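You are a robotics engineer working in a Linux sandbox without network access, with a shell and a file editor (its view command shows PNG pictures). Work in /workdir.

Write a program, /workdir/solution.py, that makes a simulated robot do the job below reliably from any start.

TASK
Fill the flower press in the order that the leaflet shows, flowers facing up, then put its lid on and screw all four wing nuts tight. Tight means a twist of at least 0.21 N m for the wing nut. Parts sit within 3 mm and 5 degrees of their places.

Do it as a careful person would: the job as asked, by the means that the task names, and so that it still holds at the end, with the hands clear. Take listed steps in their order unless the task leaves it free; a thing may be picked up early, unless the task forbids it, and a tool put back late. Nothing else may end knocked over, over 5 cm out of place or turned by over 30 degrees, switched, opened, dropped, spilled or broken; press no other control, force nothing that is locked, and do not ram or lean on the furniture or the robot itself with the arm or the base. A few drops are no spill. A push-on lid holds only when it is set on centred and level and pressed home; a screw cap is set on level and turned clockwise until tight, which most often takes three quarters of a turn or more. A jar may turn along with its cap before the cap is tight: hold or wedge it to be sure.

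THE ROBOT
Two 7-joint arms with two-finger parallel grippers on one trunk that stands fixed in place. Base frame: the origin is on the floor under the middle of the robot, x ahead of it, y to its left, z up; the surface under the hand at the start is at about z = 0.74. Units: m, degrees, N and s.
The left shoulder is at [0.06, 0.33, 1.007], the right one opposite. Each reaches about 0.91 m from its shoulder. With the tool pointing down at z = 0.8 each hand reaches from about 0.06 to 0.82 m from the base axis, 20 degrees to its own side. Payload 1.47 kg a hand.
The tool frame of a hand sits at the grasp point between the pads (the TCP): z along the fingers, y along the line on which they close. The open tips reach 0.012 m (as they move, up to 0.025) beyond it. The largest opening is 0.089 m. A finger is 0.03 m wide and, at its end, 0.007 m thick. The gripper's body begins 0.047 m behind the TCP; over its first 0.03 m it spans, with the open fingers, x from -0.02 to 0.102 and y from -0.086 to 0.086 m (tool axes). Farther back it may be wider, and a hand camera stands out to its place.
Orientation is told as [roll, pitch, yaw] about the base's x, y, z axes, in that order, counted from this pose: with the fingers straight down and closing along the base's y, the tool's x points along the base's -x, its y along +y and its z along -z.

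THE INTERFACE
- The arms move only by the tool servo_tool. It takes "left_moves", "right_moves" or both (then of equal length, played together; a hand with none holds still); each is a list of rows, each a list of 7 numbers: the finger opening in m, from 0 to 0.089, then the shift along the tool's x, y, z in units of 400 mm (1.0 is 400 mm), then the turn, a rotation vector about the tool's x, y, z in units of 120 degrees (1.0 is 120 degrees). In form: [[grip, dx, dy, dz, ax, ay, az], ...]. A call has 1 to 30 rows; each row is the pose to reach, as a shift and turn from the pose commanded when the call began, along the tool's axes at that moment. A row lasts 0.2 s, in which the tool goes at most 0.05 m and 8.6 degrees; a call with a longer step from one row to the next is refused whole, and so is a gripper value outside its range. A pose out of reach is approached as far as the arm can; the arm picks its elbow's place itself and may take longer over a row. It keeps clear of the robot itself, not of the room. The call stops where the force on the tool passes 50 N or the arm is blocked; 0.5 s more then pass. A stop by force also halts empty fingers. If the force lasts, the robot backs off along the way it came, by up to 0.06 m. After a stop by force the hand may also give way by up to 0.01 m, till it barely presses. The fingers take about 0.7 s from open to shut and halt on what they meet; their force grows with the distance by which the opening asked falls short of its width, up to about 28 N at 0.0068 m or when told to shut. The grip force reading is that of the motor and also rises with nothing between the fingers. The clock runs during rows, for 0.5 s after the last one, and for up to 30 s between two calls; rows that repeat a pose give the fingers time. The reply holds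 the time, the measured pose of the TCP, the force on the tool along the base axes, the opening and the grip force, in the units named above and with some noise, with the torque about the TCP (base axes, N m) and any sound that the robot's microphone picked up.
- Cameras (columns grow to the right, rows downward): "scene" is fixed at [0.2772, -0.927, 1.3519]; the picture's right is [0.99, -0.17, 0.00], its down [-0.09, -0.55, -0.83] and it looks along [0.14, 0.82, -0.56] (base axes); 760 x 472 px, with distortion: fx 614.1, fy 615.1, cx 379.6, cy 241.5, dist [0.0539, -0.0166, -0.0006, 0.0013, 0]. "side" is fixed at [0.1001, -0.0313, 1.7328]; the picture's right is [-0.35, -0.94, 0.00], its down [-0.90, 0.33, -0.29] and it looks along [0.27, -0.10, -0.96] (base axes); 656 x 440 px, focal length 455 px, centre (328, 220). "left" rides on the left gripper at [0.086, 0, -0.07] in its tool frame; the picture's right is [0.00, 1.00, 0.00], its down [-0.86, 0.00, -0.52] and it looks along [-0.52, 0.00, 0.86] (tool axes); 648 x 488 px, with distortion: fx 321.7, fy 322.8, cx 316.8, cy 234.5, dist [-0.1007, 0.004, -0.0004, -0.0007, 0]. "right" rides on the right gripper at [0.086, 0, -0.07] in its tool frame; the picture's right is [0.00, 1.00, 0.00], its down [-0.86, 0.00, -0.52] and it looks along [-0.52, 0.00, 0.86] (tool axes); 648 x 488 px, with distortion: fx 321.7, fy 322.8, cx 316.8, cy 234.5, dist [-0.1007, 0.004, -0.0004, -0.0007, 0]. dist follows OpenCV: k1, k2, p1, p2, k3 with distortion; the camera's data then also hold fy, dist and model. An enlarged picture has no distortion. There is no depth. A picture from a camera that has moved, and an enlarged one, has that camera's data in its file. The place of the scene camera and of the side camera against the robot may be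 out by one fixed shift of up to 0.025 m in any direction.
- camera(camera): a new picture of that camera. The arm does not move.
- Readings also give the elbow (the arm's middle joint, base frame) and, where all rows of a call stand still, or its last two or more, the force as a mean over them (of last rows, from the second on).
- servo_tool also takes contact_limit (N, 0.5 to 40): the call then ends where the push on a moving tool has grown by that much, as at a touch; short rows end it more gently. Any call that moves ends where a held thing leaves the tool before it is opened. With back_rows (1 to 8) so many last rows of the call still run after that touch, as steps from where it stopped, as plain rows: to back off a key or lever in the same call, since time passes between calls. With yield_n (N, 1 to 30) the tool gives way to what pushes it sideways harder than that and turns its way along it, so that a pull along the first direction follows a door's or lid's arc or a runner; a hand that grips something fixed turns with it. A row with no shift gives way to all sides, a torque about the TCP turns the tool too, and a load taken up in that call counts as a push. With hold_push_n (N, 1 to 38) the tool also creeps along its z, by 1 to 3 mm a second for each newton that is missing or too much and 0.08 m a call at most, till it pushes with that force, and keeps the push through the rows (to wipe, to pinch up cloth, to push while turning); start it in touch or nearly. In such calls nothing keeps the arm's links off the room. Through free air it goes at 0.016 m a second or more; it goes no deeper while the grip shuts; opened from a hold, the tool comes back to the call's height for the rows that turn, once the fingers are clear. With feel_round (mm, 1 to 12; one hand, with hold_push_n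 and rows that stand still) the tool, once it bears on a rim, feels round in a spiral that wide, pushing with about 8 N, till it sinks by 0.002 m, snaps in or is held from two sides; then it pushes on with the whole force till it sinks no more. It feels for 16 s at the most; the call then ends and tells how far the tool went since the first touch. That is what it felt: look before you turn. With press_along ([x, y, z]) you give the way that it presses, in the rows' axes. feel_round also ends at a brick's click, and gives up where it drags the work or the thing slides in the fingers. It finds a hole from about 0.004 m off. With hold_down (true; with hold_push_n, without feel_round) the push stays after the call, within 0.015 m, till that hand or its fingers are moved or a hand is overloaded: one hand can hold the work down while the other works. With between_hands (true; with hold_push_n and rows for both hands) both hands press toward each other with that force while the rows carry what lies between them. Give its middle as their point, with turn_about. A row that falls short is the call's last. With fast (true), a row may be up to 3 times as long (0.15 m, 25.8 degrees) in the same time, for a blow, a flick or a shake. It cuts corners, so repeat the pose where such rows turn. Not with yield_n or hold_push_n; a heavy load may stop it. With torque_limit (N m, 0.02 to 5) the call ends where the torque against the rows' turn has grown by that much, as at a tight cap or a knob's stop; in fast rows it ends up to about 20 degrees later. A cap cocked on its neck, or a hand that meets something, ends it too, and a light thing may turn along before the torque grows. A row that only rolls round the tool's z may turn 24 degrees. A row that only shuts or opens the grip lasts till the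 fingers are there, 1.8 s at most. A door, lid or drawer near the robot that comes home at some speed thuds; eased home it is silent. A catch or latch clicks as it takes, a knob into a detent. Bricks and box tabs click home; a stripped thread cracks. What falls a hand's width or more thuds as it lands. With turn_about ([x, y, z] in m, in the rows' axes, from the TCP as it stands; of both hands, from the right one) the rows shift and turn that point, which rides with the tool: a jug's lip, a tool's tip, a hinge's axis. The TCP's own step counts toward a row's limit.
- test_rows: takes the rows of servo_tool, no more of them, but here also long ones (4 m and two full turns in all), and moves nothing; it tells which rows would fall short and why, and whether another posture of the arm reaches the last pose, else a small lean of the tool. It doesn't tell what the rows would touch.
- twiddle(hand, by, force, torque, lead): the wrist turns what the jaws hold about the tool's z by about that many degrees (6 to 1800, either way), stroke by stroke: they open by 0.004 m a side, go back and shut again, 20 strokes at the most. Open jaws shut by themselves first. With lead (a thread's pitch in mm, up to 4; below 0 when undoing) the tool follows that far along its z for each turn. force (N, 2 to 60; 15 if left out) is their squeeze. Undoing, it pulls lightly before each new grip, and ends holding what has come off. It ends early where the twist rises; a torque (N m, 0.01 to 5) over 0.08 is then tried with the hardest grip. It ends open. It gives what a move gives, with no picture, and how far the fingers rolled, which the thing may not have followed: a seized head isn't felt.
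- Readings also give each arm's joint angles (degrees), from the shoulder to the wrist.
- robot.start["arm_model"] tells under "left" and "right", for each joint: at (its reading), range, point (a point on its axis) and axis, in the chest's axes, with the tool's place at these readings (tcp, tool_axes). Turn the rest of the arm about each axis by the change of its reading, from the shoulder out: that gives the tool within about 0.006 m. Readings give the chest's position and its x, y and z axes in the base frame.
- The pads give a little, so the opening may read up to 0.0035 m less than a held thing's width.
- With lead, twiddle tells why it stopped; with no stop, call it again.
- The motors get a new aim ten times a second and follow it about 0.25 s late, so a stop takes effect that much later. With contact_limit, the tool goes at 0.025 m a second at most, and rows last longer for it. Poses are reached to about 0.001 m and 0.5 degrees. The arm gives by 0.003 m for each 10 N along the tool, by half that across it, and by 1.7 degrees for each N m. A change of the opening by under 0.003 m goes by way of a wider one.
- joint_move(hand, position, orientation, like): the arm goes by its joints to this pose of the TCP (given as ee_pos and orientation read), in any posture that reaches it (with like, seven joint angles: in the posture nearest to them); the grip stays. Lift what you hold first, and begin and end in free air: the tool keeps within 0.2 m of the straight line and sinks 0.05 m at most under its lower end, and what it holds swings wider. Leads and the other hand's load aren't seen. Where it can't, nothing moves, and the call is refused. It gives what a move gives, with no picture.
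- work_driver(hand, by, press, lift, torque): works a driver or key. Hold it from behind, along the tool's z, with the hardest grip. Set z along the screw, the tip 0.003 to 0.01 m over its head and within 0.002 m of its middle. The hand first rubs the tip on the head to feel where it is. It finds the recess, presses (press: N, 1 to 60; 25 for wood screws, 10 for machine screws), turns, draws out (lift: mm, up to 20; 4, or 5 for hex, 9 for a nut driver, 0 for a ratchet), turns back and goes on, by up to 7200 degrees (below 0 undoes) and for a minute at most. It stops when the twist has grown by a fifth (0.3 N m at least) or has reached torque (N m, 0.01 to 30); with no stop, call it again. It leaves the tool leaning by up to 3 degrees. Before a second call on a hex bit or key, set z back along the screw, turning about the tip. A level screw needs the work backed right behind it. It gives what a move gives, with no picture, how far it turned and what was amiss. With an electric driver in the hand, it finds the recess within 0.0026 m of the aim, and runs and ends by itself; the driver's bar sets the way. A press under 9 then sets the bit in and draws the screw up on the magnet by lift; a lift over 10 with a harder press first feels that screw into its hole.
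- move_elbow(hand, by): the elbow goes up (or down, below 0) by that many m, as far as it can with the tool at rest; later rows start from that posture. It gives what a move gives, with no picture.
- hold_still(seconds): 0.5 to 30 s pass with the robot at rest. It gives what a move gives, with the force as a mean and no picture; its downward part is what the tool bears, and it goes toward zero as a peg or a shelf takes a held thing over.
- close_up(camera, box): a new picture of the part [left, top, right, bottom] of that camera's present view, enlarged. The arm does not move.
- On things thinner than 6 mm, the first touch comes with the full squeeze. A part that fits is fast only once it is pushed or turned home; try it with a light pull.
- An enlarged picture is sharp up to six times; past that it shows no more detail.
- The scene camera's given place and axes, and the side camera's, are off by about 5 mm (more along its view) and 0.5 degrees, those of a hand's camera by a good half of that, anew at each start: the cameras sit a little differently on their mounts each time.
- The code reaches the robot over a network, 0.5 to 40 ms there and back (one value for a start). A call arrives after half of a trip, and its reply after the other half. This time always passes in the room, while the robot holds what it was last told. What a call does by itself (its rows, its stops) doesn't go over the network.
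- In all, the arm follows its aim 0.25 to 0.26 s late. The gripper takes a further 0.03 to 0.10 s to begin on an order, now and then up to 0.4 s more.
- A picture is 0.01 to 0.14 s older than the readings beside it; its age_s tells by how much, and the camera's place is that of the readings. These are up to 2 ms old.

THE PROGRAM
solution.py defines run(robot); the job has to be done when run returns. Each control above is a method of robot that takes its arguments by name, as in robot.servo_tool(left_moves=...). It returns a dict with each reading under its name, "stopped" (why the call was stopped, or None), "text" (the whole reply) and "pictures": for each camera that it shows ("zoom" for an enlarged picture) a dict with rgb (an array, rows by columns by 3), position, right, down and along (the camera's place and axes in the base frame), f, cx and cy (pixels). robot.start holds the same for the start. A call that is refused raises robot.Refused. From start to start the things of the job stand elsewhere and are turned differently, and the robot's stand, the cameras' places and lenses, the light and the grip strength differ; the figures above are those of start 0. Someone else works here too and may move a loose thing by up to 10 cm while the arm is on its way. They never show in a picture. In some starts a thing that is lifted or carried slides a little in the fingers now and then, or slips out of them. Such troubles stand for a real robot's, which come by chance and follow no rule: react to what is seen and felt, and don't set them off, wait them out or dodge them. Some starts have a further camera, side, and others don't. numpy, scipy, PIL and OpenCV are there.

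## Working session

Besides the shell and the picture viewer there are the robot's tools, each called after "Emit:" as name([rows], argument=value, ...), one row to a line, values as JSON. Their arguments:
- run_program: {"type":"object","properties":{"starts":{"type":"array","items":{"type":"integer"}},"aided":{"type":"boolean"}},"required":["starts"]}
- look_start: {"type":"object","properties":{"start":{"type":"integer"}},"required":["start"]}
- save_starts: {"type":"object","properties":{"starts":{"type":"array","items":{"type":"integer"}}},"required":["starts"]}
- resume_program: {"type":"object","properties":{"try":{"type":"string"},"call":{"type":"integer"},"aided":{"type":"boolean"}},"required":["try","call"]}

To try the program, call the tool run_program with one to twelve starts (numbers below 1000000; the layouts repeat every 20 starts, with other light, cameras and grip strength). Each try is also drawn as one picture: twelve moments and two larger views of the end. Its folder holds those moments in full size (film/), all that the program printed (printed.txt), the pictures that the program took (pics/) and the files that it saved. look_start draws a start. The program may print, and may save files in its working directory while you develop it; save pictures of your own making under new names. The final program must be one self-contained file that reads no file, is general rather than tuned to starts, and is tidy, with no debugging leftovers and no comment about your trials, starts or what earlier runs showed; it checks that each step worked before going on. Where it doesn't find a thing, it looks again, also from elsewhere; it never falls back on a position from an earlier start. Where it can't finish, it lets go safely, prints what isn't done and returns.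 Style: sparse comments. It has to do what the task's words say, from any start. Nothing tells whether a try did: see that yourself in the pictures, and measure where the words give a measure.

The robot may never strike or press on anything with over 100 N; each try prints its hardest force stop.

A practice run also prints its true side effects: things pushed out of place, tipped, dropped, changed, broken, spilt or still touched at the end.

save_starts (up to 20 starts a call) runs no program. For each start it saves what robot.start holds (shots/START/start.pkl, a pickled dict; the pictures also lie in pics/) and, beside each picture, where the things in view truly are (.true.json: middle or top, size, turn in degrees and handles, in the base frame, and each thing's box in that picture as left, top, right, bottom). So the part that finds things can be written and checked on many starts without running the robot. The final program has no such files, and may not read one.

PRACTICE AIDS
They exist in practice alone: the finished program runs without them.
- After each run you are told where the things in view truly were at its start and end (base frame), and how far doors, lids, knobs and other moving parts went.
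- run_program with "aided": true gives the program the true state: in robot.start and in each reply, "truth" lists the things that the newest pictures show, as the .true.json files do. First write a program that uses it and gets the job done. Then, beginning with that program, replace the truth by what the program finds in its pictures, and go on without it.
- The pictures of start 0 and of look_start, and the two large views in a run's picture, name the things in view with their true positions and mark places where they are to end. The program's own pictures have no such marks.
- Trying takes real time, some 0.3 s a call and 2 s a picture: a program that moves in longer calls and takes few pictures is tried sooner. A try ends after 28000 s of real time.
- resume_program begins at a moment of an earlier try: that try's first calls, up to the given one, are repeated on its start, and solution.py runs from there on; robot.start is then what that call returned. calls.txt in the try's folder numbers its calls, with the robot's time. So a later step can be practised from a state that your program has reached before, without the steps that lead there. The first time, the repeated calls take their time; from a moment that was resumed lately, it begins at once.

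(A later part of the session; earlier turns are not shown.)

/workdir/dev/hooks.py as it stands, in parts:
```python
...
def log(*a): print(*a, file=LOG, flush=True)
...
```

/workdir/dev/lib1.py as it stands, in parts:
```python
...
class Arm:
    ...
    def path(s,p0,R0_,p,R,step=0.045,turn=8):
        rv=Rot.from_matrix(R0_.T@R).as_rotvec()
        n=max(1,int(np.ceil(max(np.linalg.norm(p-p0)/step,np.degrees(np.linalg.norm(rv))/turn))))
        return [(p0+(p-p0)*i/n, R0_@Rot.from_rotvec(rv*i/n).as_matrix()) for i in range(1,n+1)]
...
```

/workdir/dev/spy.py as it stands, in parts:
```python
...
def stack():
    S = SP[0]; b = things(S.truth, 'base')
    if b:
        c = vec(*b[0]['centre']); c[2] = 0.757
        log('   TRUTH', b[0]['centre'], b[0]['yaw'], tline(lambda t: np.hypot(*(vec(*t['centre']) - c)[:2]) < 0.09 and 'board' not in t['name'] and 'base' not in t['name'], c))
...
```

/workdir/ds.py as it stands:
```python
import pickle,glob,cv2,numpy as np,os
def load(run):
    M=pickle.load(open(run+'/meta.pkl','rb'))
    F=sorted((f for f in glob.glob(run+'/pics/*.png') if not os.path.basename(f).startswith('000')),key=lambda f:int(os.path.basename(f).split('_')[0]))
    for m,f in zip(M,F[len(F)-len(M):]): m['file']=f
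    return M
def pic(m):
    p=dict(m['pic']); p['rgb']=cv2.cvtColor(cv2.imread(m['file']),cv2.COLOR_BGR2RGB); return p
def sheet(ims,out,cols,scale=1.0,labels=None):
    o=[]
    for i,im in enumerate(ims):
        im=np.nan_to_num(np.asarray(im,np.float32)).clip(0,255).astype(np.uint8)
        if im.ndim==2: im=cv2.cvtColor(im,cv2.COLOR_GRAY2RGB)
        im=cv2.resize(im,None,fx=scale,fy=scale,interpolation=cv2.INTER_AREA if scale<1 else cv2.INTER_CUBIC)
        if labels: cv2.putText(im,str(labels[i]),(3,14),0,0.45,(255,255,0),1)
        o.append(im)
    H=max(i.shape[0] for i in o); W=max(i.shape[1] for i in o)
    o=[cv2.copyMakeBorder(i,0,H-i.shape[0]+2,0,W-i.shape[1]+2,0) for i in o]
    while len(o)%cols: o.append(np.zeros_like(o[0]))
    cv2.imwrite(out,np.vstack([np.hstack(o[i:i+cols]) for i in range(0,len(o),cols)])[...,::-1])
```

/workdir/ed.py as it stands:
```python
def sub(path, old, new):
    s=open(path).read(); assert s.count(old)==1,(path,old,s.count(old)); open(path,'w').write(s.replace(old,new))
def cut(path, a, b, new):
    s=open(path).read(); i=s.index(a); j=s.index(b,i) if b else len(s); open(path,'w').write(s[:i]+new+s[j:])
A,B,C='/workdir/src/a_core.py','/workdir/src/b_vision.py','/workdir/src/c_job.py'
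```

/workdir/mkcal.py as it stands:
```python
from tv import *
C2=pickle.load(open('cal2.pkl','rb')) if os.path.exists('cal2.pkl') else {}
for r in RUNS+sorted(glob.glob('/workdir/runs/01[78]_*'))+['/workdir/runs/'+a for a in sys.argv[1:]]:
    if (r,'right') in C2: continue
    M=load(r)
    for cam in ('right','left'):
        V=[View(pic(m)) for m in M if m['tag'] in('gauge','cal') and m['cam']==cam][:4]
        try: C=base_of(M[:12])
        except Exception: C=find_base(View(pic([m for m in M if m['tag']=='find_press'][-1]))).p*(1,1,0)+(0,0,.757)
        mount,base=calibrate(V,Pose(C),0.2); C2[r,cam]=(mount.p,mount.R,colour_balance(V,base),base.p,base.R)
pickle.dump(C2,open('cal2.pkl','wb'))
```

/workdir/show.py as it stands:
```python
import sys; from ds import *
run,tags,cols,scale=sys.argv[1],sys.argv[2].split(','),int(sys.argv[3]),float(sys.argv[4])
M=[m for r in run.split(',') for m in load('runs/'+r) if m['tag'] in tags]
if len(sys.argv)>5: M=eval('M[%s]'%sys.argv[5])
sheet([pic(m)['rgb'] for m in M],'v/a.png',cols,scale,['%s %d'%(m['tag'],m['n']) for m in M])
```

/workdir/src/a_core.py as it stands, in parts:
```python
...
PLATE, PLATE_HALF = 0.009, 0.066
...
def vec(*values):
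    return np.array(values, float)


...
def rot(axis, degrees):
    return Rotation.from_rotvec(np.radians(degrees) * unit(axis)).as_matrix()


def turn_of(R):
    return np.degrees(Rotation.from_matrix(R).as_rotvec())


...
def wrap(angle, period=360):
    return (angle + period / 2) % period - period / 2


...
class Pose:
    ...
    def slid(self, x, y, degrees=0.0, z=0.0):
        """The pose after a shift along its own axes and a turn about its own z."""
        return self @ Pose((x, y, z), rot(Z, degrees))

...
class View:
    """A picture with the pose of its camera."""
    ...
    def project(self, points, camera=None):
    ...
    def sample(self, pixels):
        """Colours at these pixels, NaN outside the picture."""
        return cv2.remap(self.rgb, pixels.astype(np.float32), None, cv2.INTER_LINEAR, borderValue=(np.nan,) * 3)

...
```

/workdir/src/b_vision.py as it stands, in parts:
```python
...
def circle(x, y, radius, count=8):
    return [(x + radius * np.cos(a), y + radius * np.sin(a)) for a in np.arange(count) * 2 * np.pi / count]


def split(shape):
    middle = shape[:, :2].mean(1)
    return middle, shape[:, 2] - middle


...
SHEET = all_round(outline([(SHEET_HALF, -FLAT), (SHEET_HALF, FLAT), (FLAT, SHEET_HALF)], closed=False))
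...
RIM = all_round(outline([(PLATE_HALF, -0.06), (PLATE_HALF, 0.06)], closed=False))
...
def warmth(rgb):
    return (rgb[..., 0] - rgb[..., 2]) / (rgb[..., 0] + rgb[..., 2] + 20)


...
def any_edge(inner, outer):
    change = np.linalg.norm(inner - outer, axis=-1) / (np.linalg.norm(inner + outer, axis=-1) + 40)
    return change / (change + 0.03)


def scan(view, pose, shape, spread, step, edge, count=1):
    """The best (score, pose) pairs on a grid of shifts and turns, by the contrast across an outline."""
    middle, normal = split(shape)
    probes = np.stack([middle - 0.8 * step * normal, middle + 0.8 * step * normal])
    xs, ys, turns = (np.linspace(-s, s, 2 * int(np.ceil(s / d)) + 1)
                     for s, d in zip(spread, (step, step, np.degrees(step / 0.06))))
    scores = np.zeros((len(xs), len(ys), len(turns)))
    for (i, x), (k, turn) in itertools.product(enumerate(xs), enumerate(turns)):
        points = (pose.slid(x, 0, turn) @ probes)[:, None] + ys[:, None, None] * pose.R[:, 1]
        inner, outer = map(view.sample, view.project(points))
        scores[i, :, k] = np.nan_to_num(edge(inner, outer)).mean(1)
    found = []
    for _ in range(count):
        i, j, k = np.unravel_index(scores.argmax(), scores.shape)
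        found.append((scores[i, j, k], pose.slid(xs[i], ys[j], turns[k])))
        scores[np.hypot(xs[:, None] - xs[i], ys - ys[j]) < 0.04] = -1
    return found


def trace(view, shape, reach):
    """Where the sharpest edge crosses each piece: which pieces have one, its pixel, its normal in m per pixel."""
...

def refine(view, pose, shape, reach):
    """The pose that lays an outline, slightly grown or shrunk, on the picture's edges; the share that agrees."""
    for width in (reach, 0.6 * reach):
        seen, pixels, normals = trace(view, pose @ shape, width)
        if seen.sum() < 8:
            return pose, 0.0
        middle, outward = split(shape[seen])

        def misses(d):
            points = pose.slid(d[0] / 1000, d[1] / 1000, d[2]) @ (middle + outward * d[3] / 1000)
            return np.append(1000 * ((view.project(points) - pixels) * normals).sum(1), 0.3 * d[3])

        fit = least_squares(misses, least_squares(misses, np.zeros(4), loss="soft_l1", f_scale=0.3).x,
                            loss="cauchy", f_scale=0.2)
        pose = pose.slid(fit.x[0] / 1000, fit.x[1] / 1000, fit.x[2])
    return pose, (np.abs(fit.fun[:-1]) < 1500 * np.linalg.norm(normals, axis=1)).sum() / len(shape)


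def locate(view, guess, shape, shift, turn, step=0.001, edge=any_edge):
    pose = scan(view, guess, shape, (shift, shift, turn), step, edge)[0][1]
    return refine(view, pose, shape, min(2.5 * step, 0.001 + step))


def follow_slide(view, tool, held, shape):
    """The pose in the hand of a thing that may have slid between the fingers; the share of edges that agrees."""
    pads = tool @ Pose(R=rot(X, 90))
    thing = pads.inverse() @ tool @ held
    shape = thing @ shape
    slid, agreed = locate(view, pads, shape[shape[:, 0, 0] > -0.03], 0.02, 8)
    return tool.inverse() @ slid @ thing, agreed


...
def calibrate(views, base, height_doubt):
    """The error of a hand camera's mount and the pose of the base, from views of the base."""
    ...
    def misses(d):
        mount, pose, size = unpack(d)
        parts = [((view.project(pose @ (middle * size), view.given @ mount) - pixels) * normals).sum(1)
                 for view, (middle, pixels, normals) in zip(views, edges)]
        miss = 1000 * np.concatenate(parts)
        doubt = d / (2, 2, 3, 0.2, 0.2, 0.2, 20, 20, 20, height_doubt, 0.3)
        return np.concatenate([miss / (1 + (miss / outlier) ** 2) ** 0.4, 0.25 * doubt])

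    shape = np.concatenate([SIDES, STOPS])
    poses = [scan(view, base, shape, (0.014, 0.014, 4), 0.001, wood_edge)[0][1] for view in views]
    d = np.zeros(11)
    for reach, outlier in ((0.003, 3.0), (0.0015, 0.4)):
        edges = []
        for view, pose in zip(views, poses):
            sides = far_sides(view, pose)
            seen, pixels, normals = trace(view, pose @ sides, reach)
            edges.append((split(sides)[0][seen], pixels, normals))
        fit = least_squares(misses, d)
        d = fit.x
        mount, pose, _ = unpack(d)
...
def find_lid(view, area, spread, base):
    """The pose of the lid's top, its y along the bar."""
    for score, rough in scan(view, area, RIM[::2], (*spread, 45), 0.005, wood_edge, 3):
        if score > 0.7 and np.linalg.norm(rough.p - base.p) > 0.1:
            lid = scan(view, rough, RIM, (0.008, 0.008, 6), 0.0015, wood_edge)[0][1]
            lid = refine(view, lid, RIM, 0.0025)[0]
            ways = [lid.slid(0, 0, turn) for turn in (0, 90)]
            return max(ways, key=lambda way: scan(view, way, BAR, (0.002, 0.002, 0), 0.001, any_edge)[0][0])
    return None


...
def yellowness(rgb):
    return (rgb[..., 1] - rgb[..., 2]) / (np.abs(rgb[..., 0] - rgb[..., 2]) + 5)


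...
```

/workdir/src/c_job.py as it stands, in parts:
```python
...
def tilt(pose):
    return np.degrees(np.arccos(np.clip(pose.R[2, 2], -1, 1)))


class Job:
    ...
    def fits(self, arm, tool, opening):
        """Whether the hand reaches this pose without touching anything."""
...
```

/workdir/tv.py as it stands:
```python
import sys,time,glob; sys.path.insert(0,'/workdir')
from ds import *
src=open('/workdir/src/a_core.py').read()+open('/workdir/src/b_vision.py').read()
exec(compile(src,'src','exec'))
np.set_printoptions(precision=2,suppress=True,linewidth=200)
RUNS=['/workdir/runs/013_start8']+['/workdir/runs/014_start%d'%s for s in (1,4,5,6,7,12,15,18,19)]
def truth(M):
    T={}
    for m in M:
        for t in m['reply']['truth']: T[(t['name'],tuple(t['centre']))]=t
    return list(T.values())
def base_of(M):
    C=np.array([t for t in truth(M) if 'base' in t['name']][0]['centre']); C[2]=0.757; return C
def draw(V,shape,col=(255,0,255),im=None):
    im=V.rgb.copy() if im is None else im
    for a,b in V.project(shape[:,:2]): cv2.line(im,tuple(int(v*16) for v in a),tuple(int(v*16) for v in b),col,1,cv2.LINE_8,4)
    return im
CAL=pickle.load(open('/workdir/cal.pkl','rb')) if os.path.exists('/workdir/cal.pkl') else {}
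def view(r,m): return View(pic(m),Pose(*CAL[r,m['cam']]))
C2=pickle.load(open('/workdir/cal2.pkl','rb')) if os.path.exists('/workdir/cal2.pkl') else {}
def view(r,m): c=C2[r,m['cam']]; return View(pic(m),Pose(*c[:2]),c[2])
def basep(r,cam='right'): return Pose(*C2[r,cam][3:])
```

View /workdir/v/a.png

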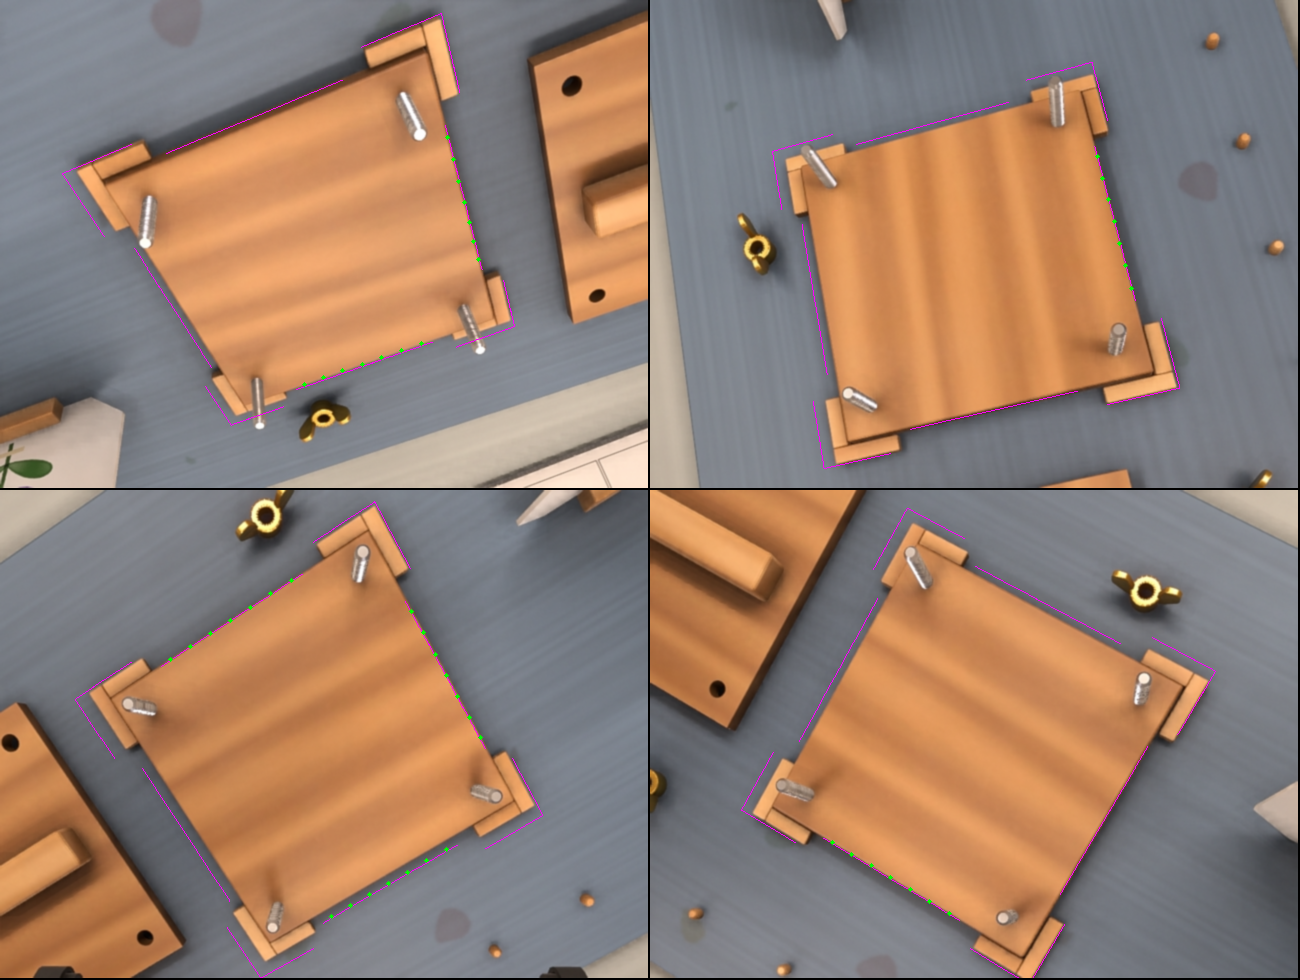

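```bash
cd /workdir && python3 - <<'E'
from ed import *
sub(B,"""    poses = [scan(view, base, shape, (0.014, 0.014, 4), 0.001, wood_edge)[0][1] for view in views]
    d = np.zeros(11)
""","""    scans = [[scan(view, base + z * Z, shape, (0.018, 0.018, 2), 0.0015, wood_edge)[0] for view in views]
             for z in np.linspace(-0.016, 0.016, 7)]
    poses = [pose for _, pose in max(scans, key=lambda found: sum(score for score, _ in found))]
    d = np.zeros(11)
""")
sub(B,"doubt = d / (2, 2, 3, 0.2,","doubt = d / (2, 2, 4, 0.2,")
E
cat > tc2.py <<'E'
from tv import *
for r in sorted(glob.glob('/workdir/runs/02[156]_*')):
    if not os.path.isdir(r): continue
    M=load(r); o=[]
    for cam in ('right','left'):
        V=[View(pic(m)) for m in M if m['tag'] in('gauge','cal') and m['cam']==cam][:4]
        C=base_of(M[:12]); t=time.time()
        try:
            mount,base=calibrate(V,Pose(C+(.003,-.003,0)),0.2); o.append('%s %s %s %.1fs'%(mount.p*1000,turn_of(mount.R),(base.p-C)[:2]*1000,time.time()-t))
        except Trouble as e: o.append('FAIL')
    print(r[-11:],*o)
E
python3 tc2.py
```

```text
021_start41 [-0.02  2.01 -2.22] [-0.09 -0.14 -0.19] [-0.43 -0.43] 4.2s [-1.32 -0.72 -2.93] [-0.14  0.28 -0.07] [-0.44  0.31] 4.5s
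021_start46 [ 3.1   0.16 -1.59] [-0.23  0.18  0.02] [-0.38  0.32] 3.5s [ 2.38  1.2  -1.13] [ 0.05 -0.07 -0.16] [0.34 0.57] 3.5s
021_start47 [-1.56  1.17  3.38] [ 0.01  0.07 -0.23] [ 0.83 -0.94] 3.7s [-0.45  1.06  0.06] [-0.04 -0.04 -0.09] [-0.09 -0.56] 3.5s
021_start48 [ 3.87 -3.06  0.49] [ 0.2  -0.31  0.1 ] [0.47 0.75] 2.6s [-0.82  2.97  2.38] [-0.11 -0.11 -0.16] [ 0.34 -0.1 ] 2.5s
021_start49 [0.25 0.72 3.73] [0.01 0.09 0.29] [-0.19  1.14] 2.6s [ 3.22  0.63 -0.5 ] [0.22 0.18 0.13] [0.16 0.26] 2.6s
021_start50 [ 2.7   0.8  -1.64] [ 0.31 -0.3   0.14] [ 0.3  -0.35] 2.7s [ 1.9  -3.62  3.01] [-0.05  0.06 -0.05] [-0.45 -0.61] 2.5s
021_start54 [-0.37 -1.81 -3.13] [-0.24  0.34  0.22] [-0.51 -0.04] 2.7s [-2.26  0.95  1.02] [ 0.26  0.09 -0.09] [-0.76  0.94] 2.7s
021_start56 [-1.23  1.93  1.77] [-0.17  0.21  0.23] [-0.76  0.86] 2.5s [-4.3  -2.92 -4.76] [ 0.16  0.27 -0.1 ] [0.01 0.92] 2.5s
025_start61 [-2.28  1.1  -4.09] [-0.14  0.12  0.04] [-0.12  1.21] 2.5s [ 3.07 -0.09 -4.47] [0.1  0.17 0.15] [0.62 0.95] 2.5s
025_start64 [-1.7   0.31 -6.61] [ 0.02 -0.14  0.07] [0.49 0.32] 2.5s [ 3.64 -0.45  1.08] [ 0.13 -0.29  0.07] [ 0.3  -0.46] 2.6s
025_start67 [-0.71  0.31  4.65] [0.27 0.31 0.07] [0.34 0.26] 2.6s [1.09 1.8  2.25] [ 0.   -0.14  0.09] [ 0.15 -0.32] 2.9s
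025_start68 [-0.58  1.61 -1.54] [-0.08 -0.27  0.17] [-0.9  -0.35] 3.0s [ 1.42 -0.27  3.66] [-0.27 -0.25  0.05] [-1.22  0.3 ] 2.6s
025_start69 [-1.99  0.89 -5.62] [-0.22 -0.05  0.09] [-0.41 -0.11] 2.4s [-0.47 -0.61  5.12] [ 0.08  0.21 -0.15] [-0.71  0.58] 2.4s
025_start70 [ 1.32 -1.19  0.35] [0.19 0.16 0.28] [0.11 0.76] 2.4s [-1.66  0.07 -4.32] [-0.1  -0.04 -0.11] [0.29 0.66] 2.4s
025_start72 [-1.89 -0.82 -4.73] [-0.28 -0.07  0.03] [ 0.57 -0.62] 2.4s [0.14 0.44 0.4 ] [ 0.27  0.01 -0.09] [-0.53 -0.34] 2.5s
025_start73 [1.64 0.62 1.63] [-0.18  0.06  0.15] [-0.18 -0.53] 2.4s [ 2.66  4.02 -4.9 ] [ 0.39 -0.14 -0.21] [-0.81  0.  ] 2.5s
025_start74 [-2.11  2.57  0.1 ] [-0.26  0.14  0.02] [-0.8  -0.24] 2.4s [-1.13  0.46 -1.68] [ 0.05 -0.35 -0.03] [-0.52  0.37] 2.7s
025_start76 [ 2.18  0.44 -7.1 ] [ 0.31 -0.13  0.14] [ 0.13 -0.01] 2.5s [0.75 0.93 1.  ] [-0.04 -0.07 -0.18] [-0.71  0.22] 2.5s
025_start79 [ 0.7  -0.89  0.7 ] [ 0.06 -0.35  0.08] [0.03 0.03] 2.5s [0.77 0.19 1.95] [-0.06 -0.89 -0.34] [-0.7  -0.47] 2.5s
025_start83 [ 0.26 -1.51  0.4 ] [-0.07 -0.09  0.13] [-0.03 -0.38] 2.5s [ 2.15 -3.91 -5.5 ] [-0.04  0.01 -0.  ] [-0.66  0.09] 2.5s
26_start103 [ 1.82 -0.45 -3.32] [ 0.03 -0.01  0.06] [-0.92  0.13] 3.1s [ 0.46 -0.56 -6.61] [0.08 0.33 0.01] [-0.51  0.66] 2.7s
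026_start80 [ 1.36 -1.09 -1.37] [-0.14  0.15  0.29] [0.63 0.26] 2.7s [ 2.69  0.62 -2.01] [-0.16 -0.26  0.04] [-0.47  0.3 ] 2.8s
026_start81 [-0.78  0.64 -4.55] [ 0.14  0.29 -0.17] [ 0.47 -0.69] 2.8s [ 3.17  1.57 -1.54] [ 0.28 -0.24 -0.25] [-0.52 -0.76] 2.9s
026_start82 [ 2.38 -0.92  2.26] [-0.19  0.18 -0.12] [-0.21 -0.25] 2.8s [-2.65  1.96 -1.36] [-0.08  0.24 -0.14] [-0.34 -0.  ] 3.8s
026_start84 [-0.02  3.28 -1.8 ] [-0.16  0.19 -0.14] [-0.73 -0.2 ] 4.1s [0.86 3.18 2.59] [ 0.28  0.1  -0.1 ] [-0.59  0.54] 4.2s
026_start85 [-1.26 -1.09 -3.51] [ 0.02  0.11 -0.09] [0.15 0.03] 4.1s [-1.58  1.52  3.27] [ 0.16  0.44 -0.05] [-0.48  0.44] 4.3s
026_start86 [-0.49  0.97  0.63] [-0.14  0.03 -0.12] [0.21 0.13] 4.1s [ 0.7  -1.97 -5.05] [ 0.09 -0.12 -0.09] [ 0.59 -0.26] 3.3s
026_start87 [-2.7   1.83  1.8 ] [0.27 0.02 0.13] [-0.77 -0.47] 3.0s [ 3.26 -1.09 -7.49] [-0.03 -0.08 -0.11] [-0.84  0.36] 3.6s
026_start89 [ 0.17  1.84 -1.08] [ 0.09  0.02 -0.08] [-0.44  0.12] 4.2s [-0.09 -3.65 -7.86] [-0.2   0.09 -0.17] [0.12 0.71] 3.4s
026_start90 [ 1.45 -2.99 -2.72] [-0.1   0.09  0.03] [-0.89  0.56] 4.2s [-1.72  0.42 -2.47] [-0.03  0.02 -0.12] [-0.12  0.51] 4.4s
026_start91 [ 1.81  4.13 -2.26] [0.08 0.08 0.11] [-0.72  0.53] 4.6s [-1.79  2.38 -0.98] [ 0.11  0.11 -0.08] [-0.15  0.64] 4.5s
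026_start92 [ 0.1   0.88 -0.38] [-0.08 -0.07  0.13] [ 0.88 -0.03] 4.3s [ 0.08 -1.3  -5.78] [-0.4   0.    0.18] [-0.04 -0.02] 4.3s
```

```bash
cd /workdir && python3 mkcal.py $(cd runs; ls -d 026_start*/ | tr -d /) && python3 show.py 026_start80,026_start81,026_start84,026_start85,026_start86 near 6 0.45
```

```text
(no output)
```

View /workdir/v/a.png

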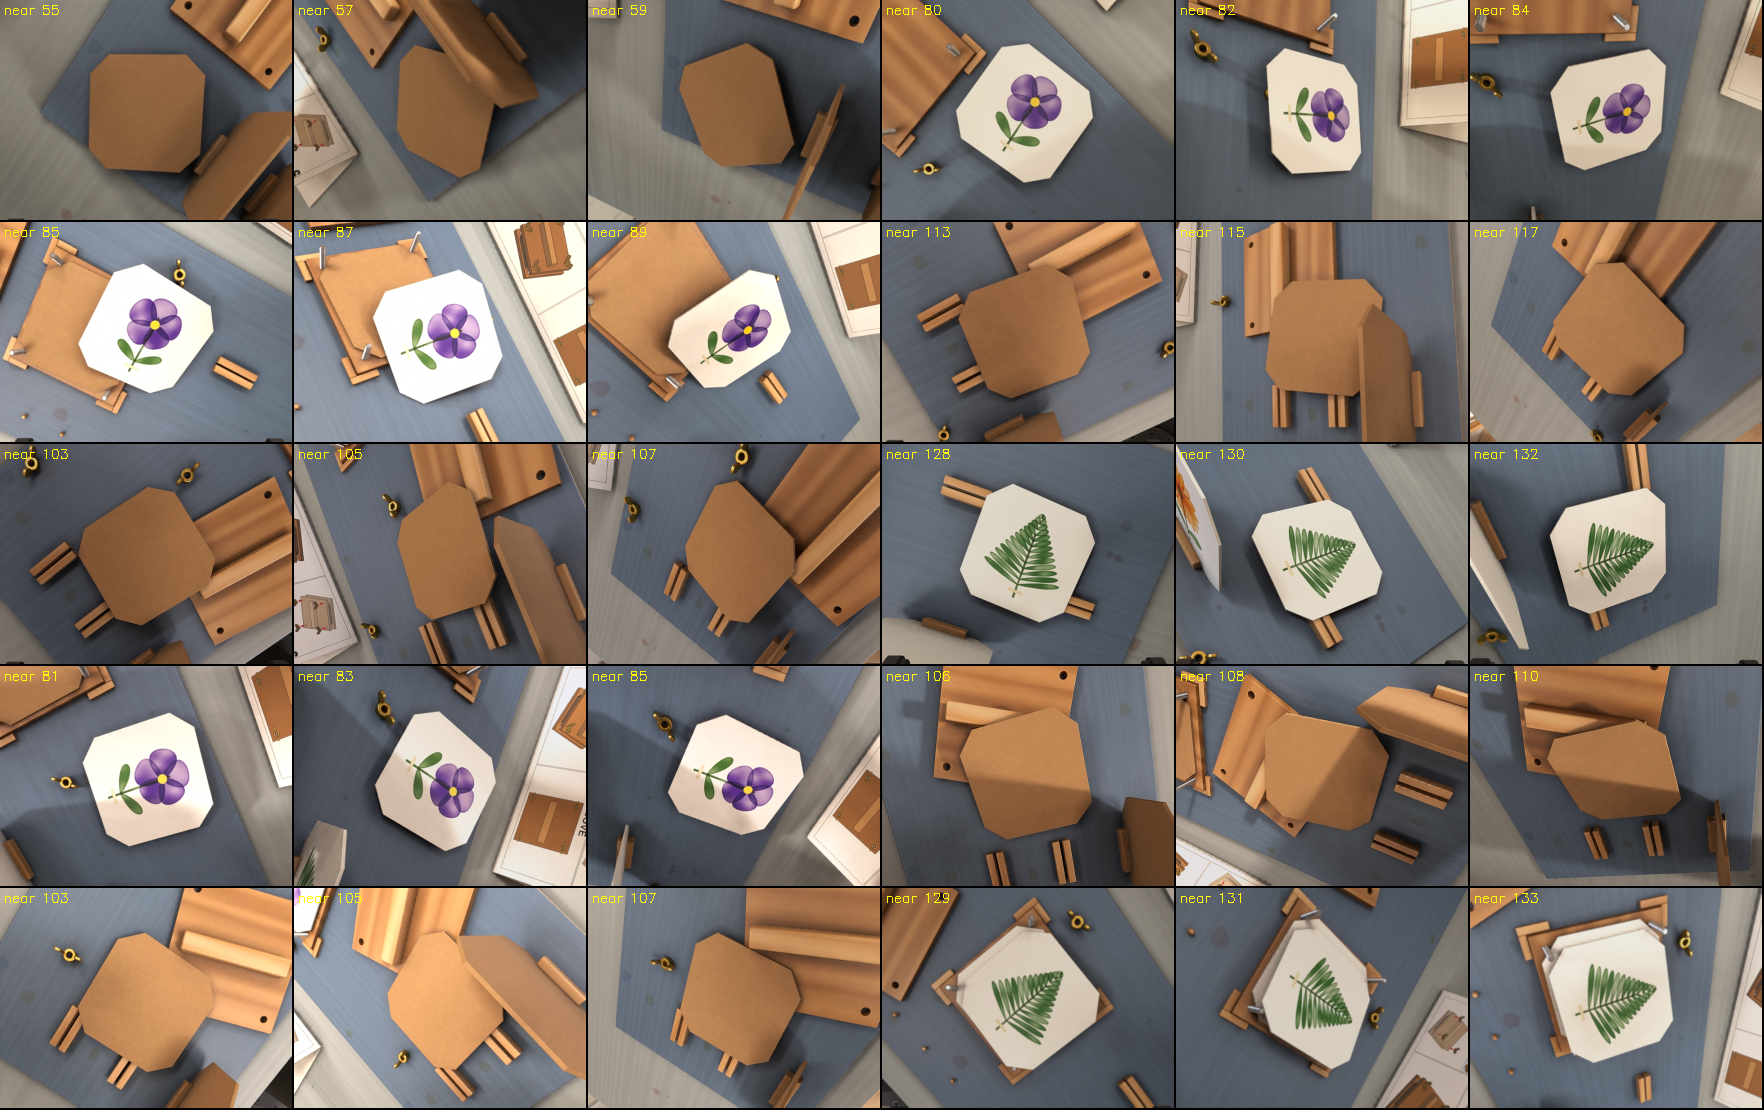

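```bash
cd /workdir
cat > tp0.py <<'E'
from tv import *
import re
def cases():
    out=[]
    for r in sorted(glob.glob('/workdir/runs/026_start*')):
        if not os.path.isdir(r): continue
        M=load(r); W=[m for m in M if m['tag']=='wide']; N=[m for m in M if m['tag']=='near']
        L=[l for l in open(r+'/log.txt') if l.startswith('LANDED')]
        for k,l in enumerate(L):
            name,c,yaw,t=eval(l[7:],{'array':np.array})[0]
            near=N[3*k:3*k+3]; cam=near[0]['cam']; b=basep(r,cam)
            T=min((x for x in near[0]['reply']['truth'] if x['name']==name),key=lambda x:np.linalg.norm(x['centre']-b.p-c/1000))
            out.append(dict(r=r,M=M,kind='card' if 'card' in name else name.split()[0],wide=W[2*k:2*k+2],near=near,cam=cam,base=b,T=T))
    return out
if __name__=='__main__':
    C=cases(); print(C[0]['T'])
    for c in C:
        o=[]
        for m in c['near']+c['wide'][:1]:
            v=view(c['r'],m); P=Pose(c['T']['centre'],rot(Z,c['T']['yaw']+90))
            s=v.sample(v.project(P@np.array([circle(0,0,.052,24)])@np.eye(2,3) if 0 else P@np.array([[(x,y,0) for x,y in circle(0,0,.05,24)]])))[0]
            o.append('%s w%.2f y%.2f'%(np.nanmedian(s,0).round(),np.nanmedian(warmth(s)),np.nanmedian(yellowness(s))))
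        print(c['r'][-3:],c['kind'],*o)
    sheet([pic(m)['rgb'] for c in C[:12] for m in c['wide'][:1]],'v/a.png',4,.7)
E
python3 tp0.py
```

```text
{'name': 'corrugated card', 'centre': [0.548, 0.031, 0.766], 'size': [0.12, 0.12, 0.003], 'yaw': -97.0, 'tilt': 14, 'foot_top_z': [0.747, 0.785]}
103 card [141.  98.  63.] w0.35 y0.43 [167. 120.  77.] w0.34 y0.44 [148. 103.  66.] w0.35 y0.43 [168. 118.  77.] w0.34 y0.44
t80 card [135.  93.  57.] w0.37 y0.44 [135.  94.  57.] w0.37 y0.44 [140.  97.  59.] w0.37 y0.44 [123.  84.  51.] w0.37 y0.43
t80 pansy [230. 220. 203.] w0.06 y0.53 [235. 223. 204.] w0.07 y0.52 [221. 207. 188.] w0.08 y0.50 [240. 226. 206.] w0.07 y0.51
t81 pansy [261. 255. 246.] w0.03 y0.44 [261. 255. 247.] w0.03 y0.41 [261. 237. 206.] w0.08 y0.54 [261. 255. 247.] w0.03 y0.41
t81 card [148. 101.  59.] w0.39 y0.44 [170. 119.  70.] w0.38 y0.46 [170. 118.  70.] w0.38 y0.46 [171. 118.  70.] w0.38 y0.45
t84 card [132.  92.  55.] w0.37 y0.45 [155. 109.  67.] w0.37 y0.46 [150. 105.  63.] w0.37 y0.45 [149. 104.  63.] w0.37 y0.46
t84 fern [222. 207. 188.] w0.08 y0.48 [232. 218. 199.] w0.07 y0.48 [222. 200. 179.] w0.10 y0.45 [224. 208. 189.] w0.08 y0.47
t85 pansy [250. 252. 232.] w0.04 y0.83 [232. 222. 205.] w0.06 y0.55 [248. 237. 218.] w0.06 y0.53 [250. 254. 244.] w0.01 y0.67
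t85 card [160. 115.  74.] w0.34 y0.45 [156. 113.  72.] w0.34 y0.45 [137.  98.  61.] w0.34 y0.45 [185. 135.  88.] w0.33 y0.46
t86 card [204. 143.  89.] w0.37 y0.45 [245. 174. 109.] w0.36 y0.45 [178. 123.  76.] w0.37 y0.44 [215. 151.  94.] w0.37 y0.45
t86 fern [221. 201. 175.] w0.11 y0.52 [219. 204. 179.] w0.10 y0.54 [237. 220. 193.] w0.10 y0.56 [253. 251. 241.] w0.02 y0.61
t89 pansy [255. 237. 208.] w0.10 y0.57 [255. 255. 252.] w0.01 y0.36 [255. 255. 250.] w0.01 y0.46 [255. 255. 230.] w0.05 y0.83
t89 card [198. 141.  88.] w0.36 y0.46 [177. 125.  77.] w0.36 y0.46 [157. 109.  67.] w0.37 y0.44 [190. 134.  84.] w0.36 y0.46
t90 card [196. 138.  87.] w0.36 y0.45 [210. 150.  94.] w0.36 y0.46 [205. 144.  91.] w0.36 y0.45 [160. 111.  69.] w0.37 y0.43
t90 marigold [257. 236. 209.] w0.10 y0.51 [258. 238. 211.] w0.10 y0.51 [227. 206. 180.] w0.11 y0.50 [230. 207. 181.] w0.12 y0.48
t91 card [141.  94.  57.] w0.39 y0.42 [188. 130.  80.] w0.38 y0.44 [172. 118.  71.] w0.38 y0.44 [183. 125.  76.] w0.38 y0.44
t91 pansy [241. 241. 232.] w0.02 y0.62 [232. 232. 223.] w0.02 y0.63 [227. 211. 192.] w0.08 y0.46 [228. 231. 237.] w-0.02 y-0.37
t92 card [169. 121.  74.] w0.36 y0.46 [170. 121.  75.] w0.36 y0.46 [174. 124.  78.] w0.36 y0.46 [163. 116.  72.] w0.36 y0.46
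t92 marigold [262. 240. 215.] w0.09 y0.48 [264. 248. 222.] w0.08 y0.55 [252. 226. 199.] w0.11 y0.47 [264. 255. 232.] w0.06 y0.58
```

View /workdir/v/a.png

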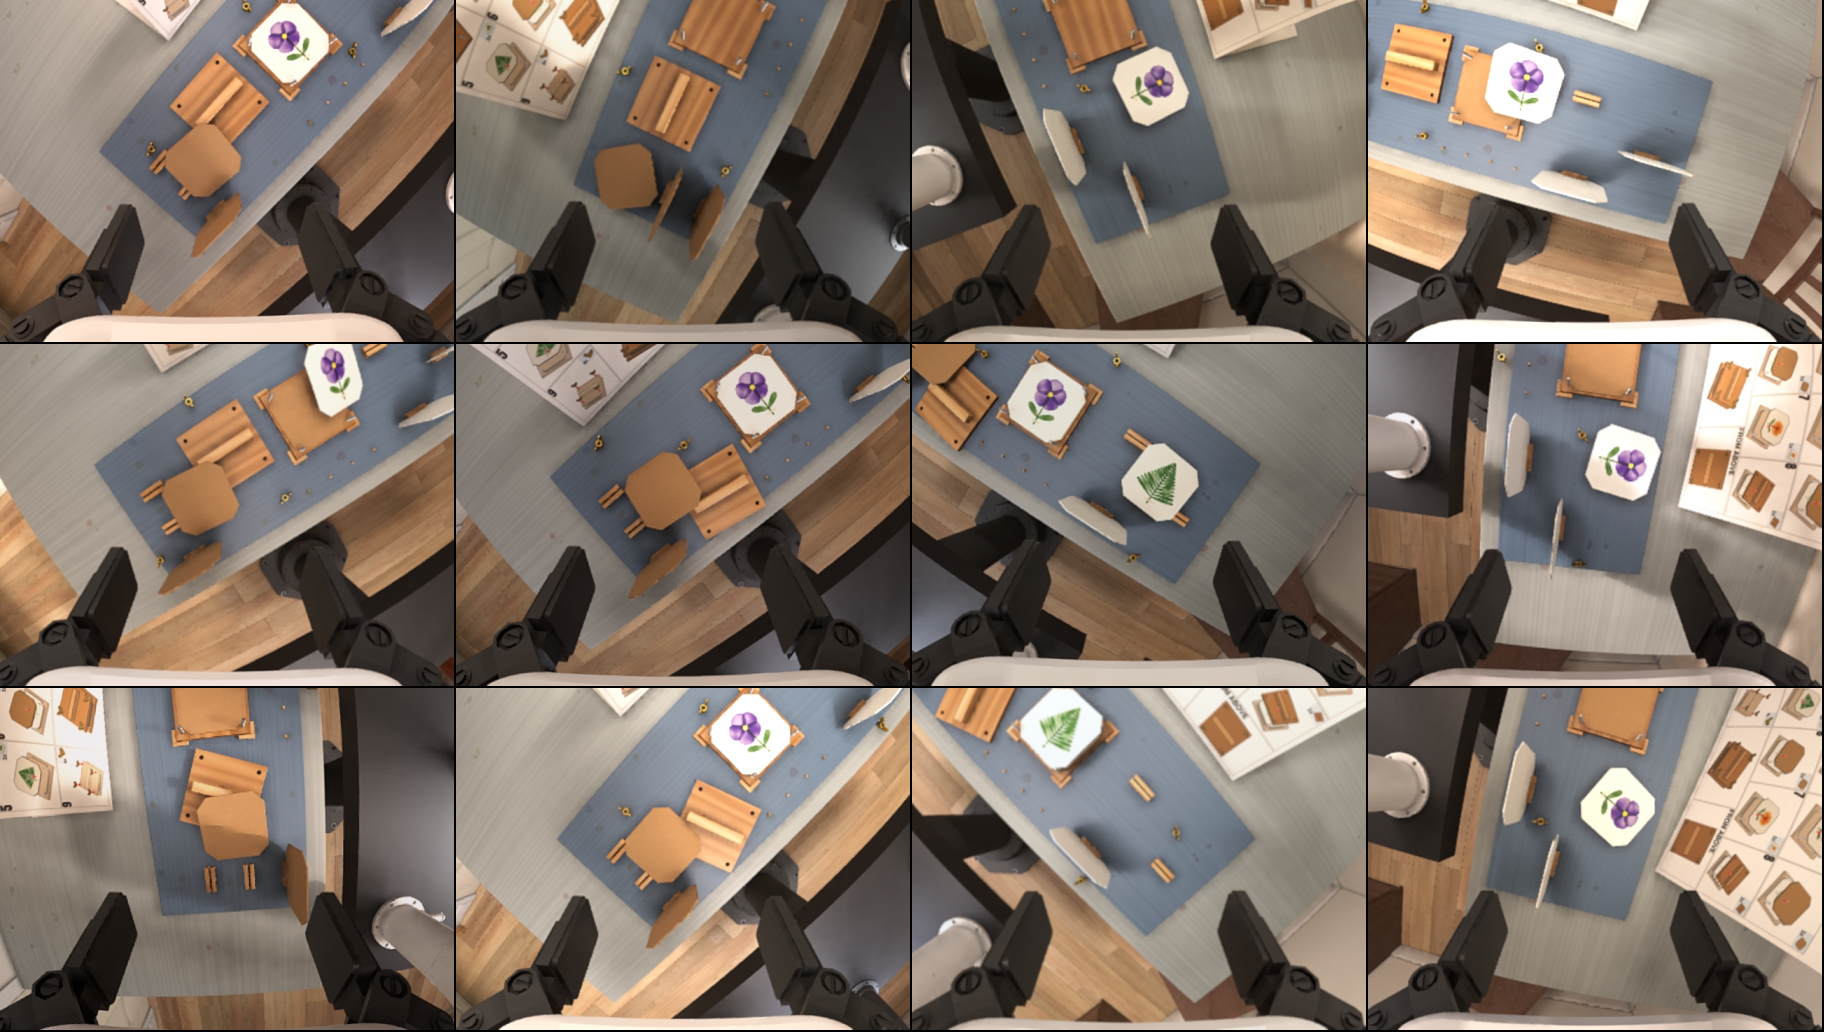

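```bash
cd /workdir && python3 - <<'E'
from ed import *
sub(B,'''def scan(view, pose, shape,''','''def brown_edge(inner, outer):
    return any_edge(inner, outer) * (warmth(inner) > 0.24)


def white_edge(inner, outer):
    return any_edge(inner, outer) * (np.abs(warmth(inner) - 0.06) < 0.12) * (inner[..., 1] > outer[..., 1])


def scan(view, pose, shape,''')
cut(B,'def refine(view, pose, shape, reach):','def locate(','''def refine(views, pose, shape, reach, free=(0, 1, 5)):
    """The pose that lays an outline, slightly grown or shrunk, on the pictures' edges; the share that agrees."""
    def moved(d):
        step = np.zeros(6)
        step[list(free)] = d[:-1]
        return pose @ Pose(step[:3] / 1000, Rotation.from_rotvec(step[3:], degrees=True).as_matrix())

    def misses(d):
        points = moved(d) @ (middle + outward * d[-1] / 1000)
        parts = [((view.project(points[seen]) - pixels) * normals).sum(1)
                 for view, (seen, pixels, normals) in zip(views, edges)]
        return np.append(1000 * np.concatenate(parts), 0.3 * len(views) * d[-1])

    middle, outward = split(shape)
    for width in (reach, 0.6 * reach):
        edges = [trace(view, pose @ shape, width) for view in views]
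        scales = np.concatenate([np.linalg.norm(normals, axis=1) for _, _, normals in edges])
        if len(scales) < 8:
            return pose, 0.0
        rough = least_squares(misses, np.zeros(len(free) + 1), loss="soft_l1", f_scale=0.3)
        fit = least_squares(misses, rough.x, loss="cauchy", f_scale=0.2)
        pose = moved(fit.x)
    return pose, (np.abs(fit.fun[:-1]) < 1500 * scales).sum() / len(shape) / len(views)


''')
sub(B,"return refine(view, pose, shape, min(","return refine([view], pose, shape, min(")
sub(B,"lid = refine(view, lid, RIM, 0.0025)[0]","lid = refine([view], lid, RIM, 0.0025)[0]")
sub(B,'''def follow_slide(''','''def hunt(views, shape, edge, area, spread, count):
    """Plates that lie in this area at any slope, as (share of edges that agrees, pose), by a random search."""
    def frames(d):
        slope = Rotation.from_rotvec(d[:, 3:] * (1, 1, 0))
        return (slope * Rotation.from_rotvec(d[:, 3:] * Z)).as_matrix()

    def contrast(d, reach):
        probes = np.stack([middle - reach * normal, middle + reach * normal])[:, None] @ frames(d).transpose(0, 2, 1)
        return sum(np.nan_to_num(edge(*map(view.sample, view.project(probes + d[:, None, :3])))).mean(1) for view in views)

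    middle, normal = split(shape[::2])
    random = np.random.default_rng(0)
    slope = random.normal(size=(count, 2)) * random.choice((0.2, 0.2, 0.6), (count, 1))
    height = 0.06 * np.sin(np.linalg.norm(slope, axis=1)) + random.uniform(-0.004, 0.018, count)
    places = np.c_[random.uniform(-1, 1, (count, 2)) * spread, height]
    d = np.c_[area @ places, slope, random.uniform(0, np.pi / 2, count)]
    scores = np.concatenate([contrast(part, 0.009) for part in np.array_split(d, count // 5000 + 1)])
    d = d[np.argsort(-scores)[:150]]
    for reach in np.geomspace(0.008, 0.0012, 20):
        steps = random.normal(size=(len(d), 24, 6)) * reach * (0.4, 0.4, 0.4, 8, 8, 6) * np.linspace(0, 1.5, 24)[:, None]
        scores = contrast((d[:, None] + steps).reshape(-1, 6), reach).reshape(len(d), -1)
        d = d + steps[np.arange(len(d)), scores.argmax(1)]
    found, d = [], d[np.argsort(-scores.max(1))]
    while len(d) and len(found) < 6:
        found.append(refine(views, Pose(d[0, :3], frames(d)[0]), shape, 0.0025, range(6))[::-1])
        d = d[np.abs((d - d[0])[:, :5] / (0.01, 0.01, 0.01, 0.15, 0.15)).max(1) > 1]
    return sorted(found, key=lambda pair: -pair[0])


def follow_slide(''')
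E
cat > tp1.py <<'E'
from tp0 import *
C=cases(); ims=[]
for c in C:
    T=c['T']; cen=vec(*T['centre']); edge=brown_edge if c['kind']=='card' else white_edge
    s=1 if c['cam']=='left' else -1
    f=lambda F:' | '.join('%.2f %s y%.0f t%.0f'%(a,((p.p-cen)*1000).round(1),wrap(p.yaw-T['yaw'],90),tilt(p)) for a,p in F[:3])
    t=time.time(); W=[view(c['r'],m) for m in c['wide']]
    F=hunt(W,SHEET,edge,c['base'].slid(0,.22*s,z=-PLATE),(.2,.25),60000); t1=time.time()-t
    V=[view(c['r'],m) for m in c['near']]; t=time.time()
    G=hunt(V,SHEET,edge,Pose((*cen[:2]+.01,.748)),(.03,.03),10000)
    print(c['r'][-3:],c['kind'][:4],'t%d'%T['tilt'],'%.1fs'%t1,f(F),'\n        near %.1fs'%(time.time()-t),f(G[:2]))
E
python3 tp1.py
```

```text
Traceback (most recent call last):
  File "/workdir/tp1.py", line 11, in <module>
    print(c['r'][-3:],c['kind'][:4],'t%d'%T['tilt'],'%.1fs'%t1,f(F),'\n        near %.1fs'%(time.time()-t),f(G[:2]))
                                                               ~^^^
  File "/workdir/tp1.py", line 6, in <lambda>
    f=lambda F:' | '.join('%.2f %s y%.0f t%.0f'%(a,((p.p-cen)*1000).round(1),wrap(p.yaw-T['yaw'],90),tilt(p)) for a,p in F[:3])
               ~~~~~~~~~~^^^^^^^^^^^^^^^^^^^^^^^^^^^^^^^^^^^^^^^^^^^^^^^^^^^^^^^^^^^^^^^^^^^^^^^^^^^^^^^^^^^^^^^^^^^^^^^^^^^^^^
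  File "/workdir/tp1.py", line 6, in <genexpr>
    f=lambda F:' | '.join('%.2f %s y%.0f t%.0f'%(a,((p.p-cen)*1000).round(1),wrap(p.yaw-T['yaw'],90),tilt(p)) for a,p in F[:3])
                                                                                                     ^^^^
NameError: name 'tilt' is not defined
```

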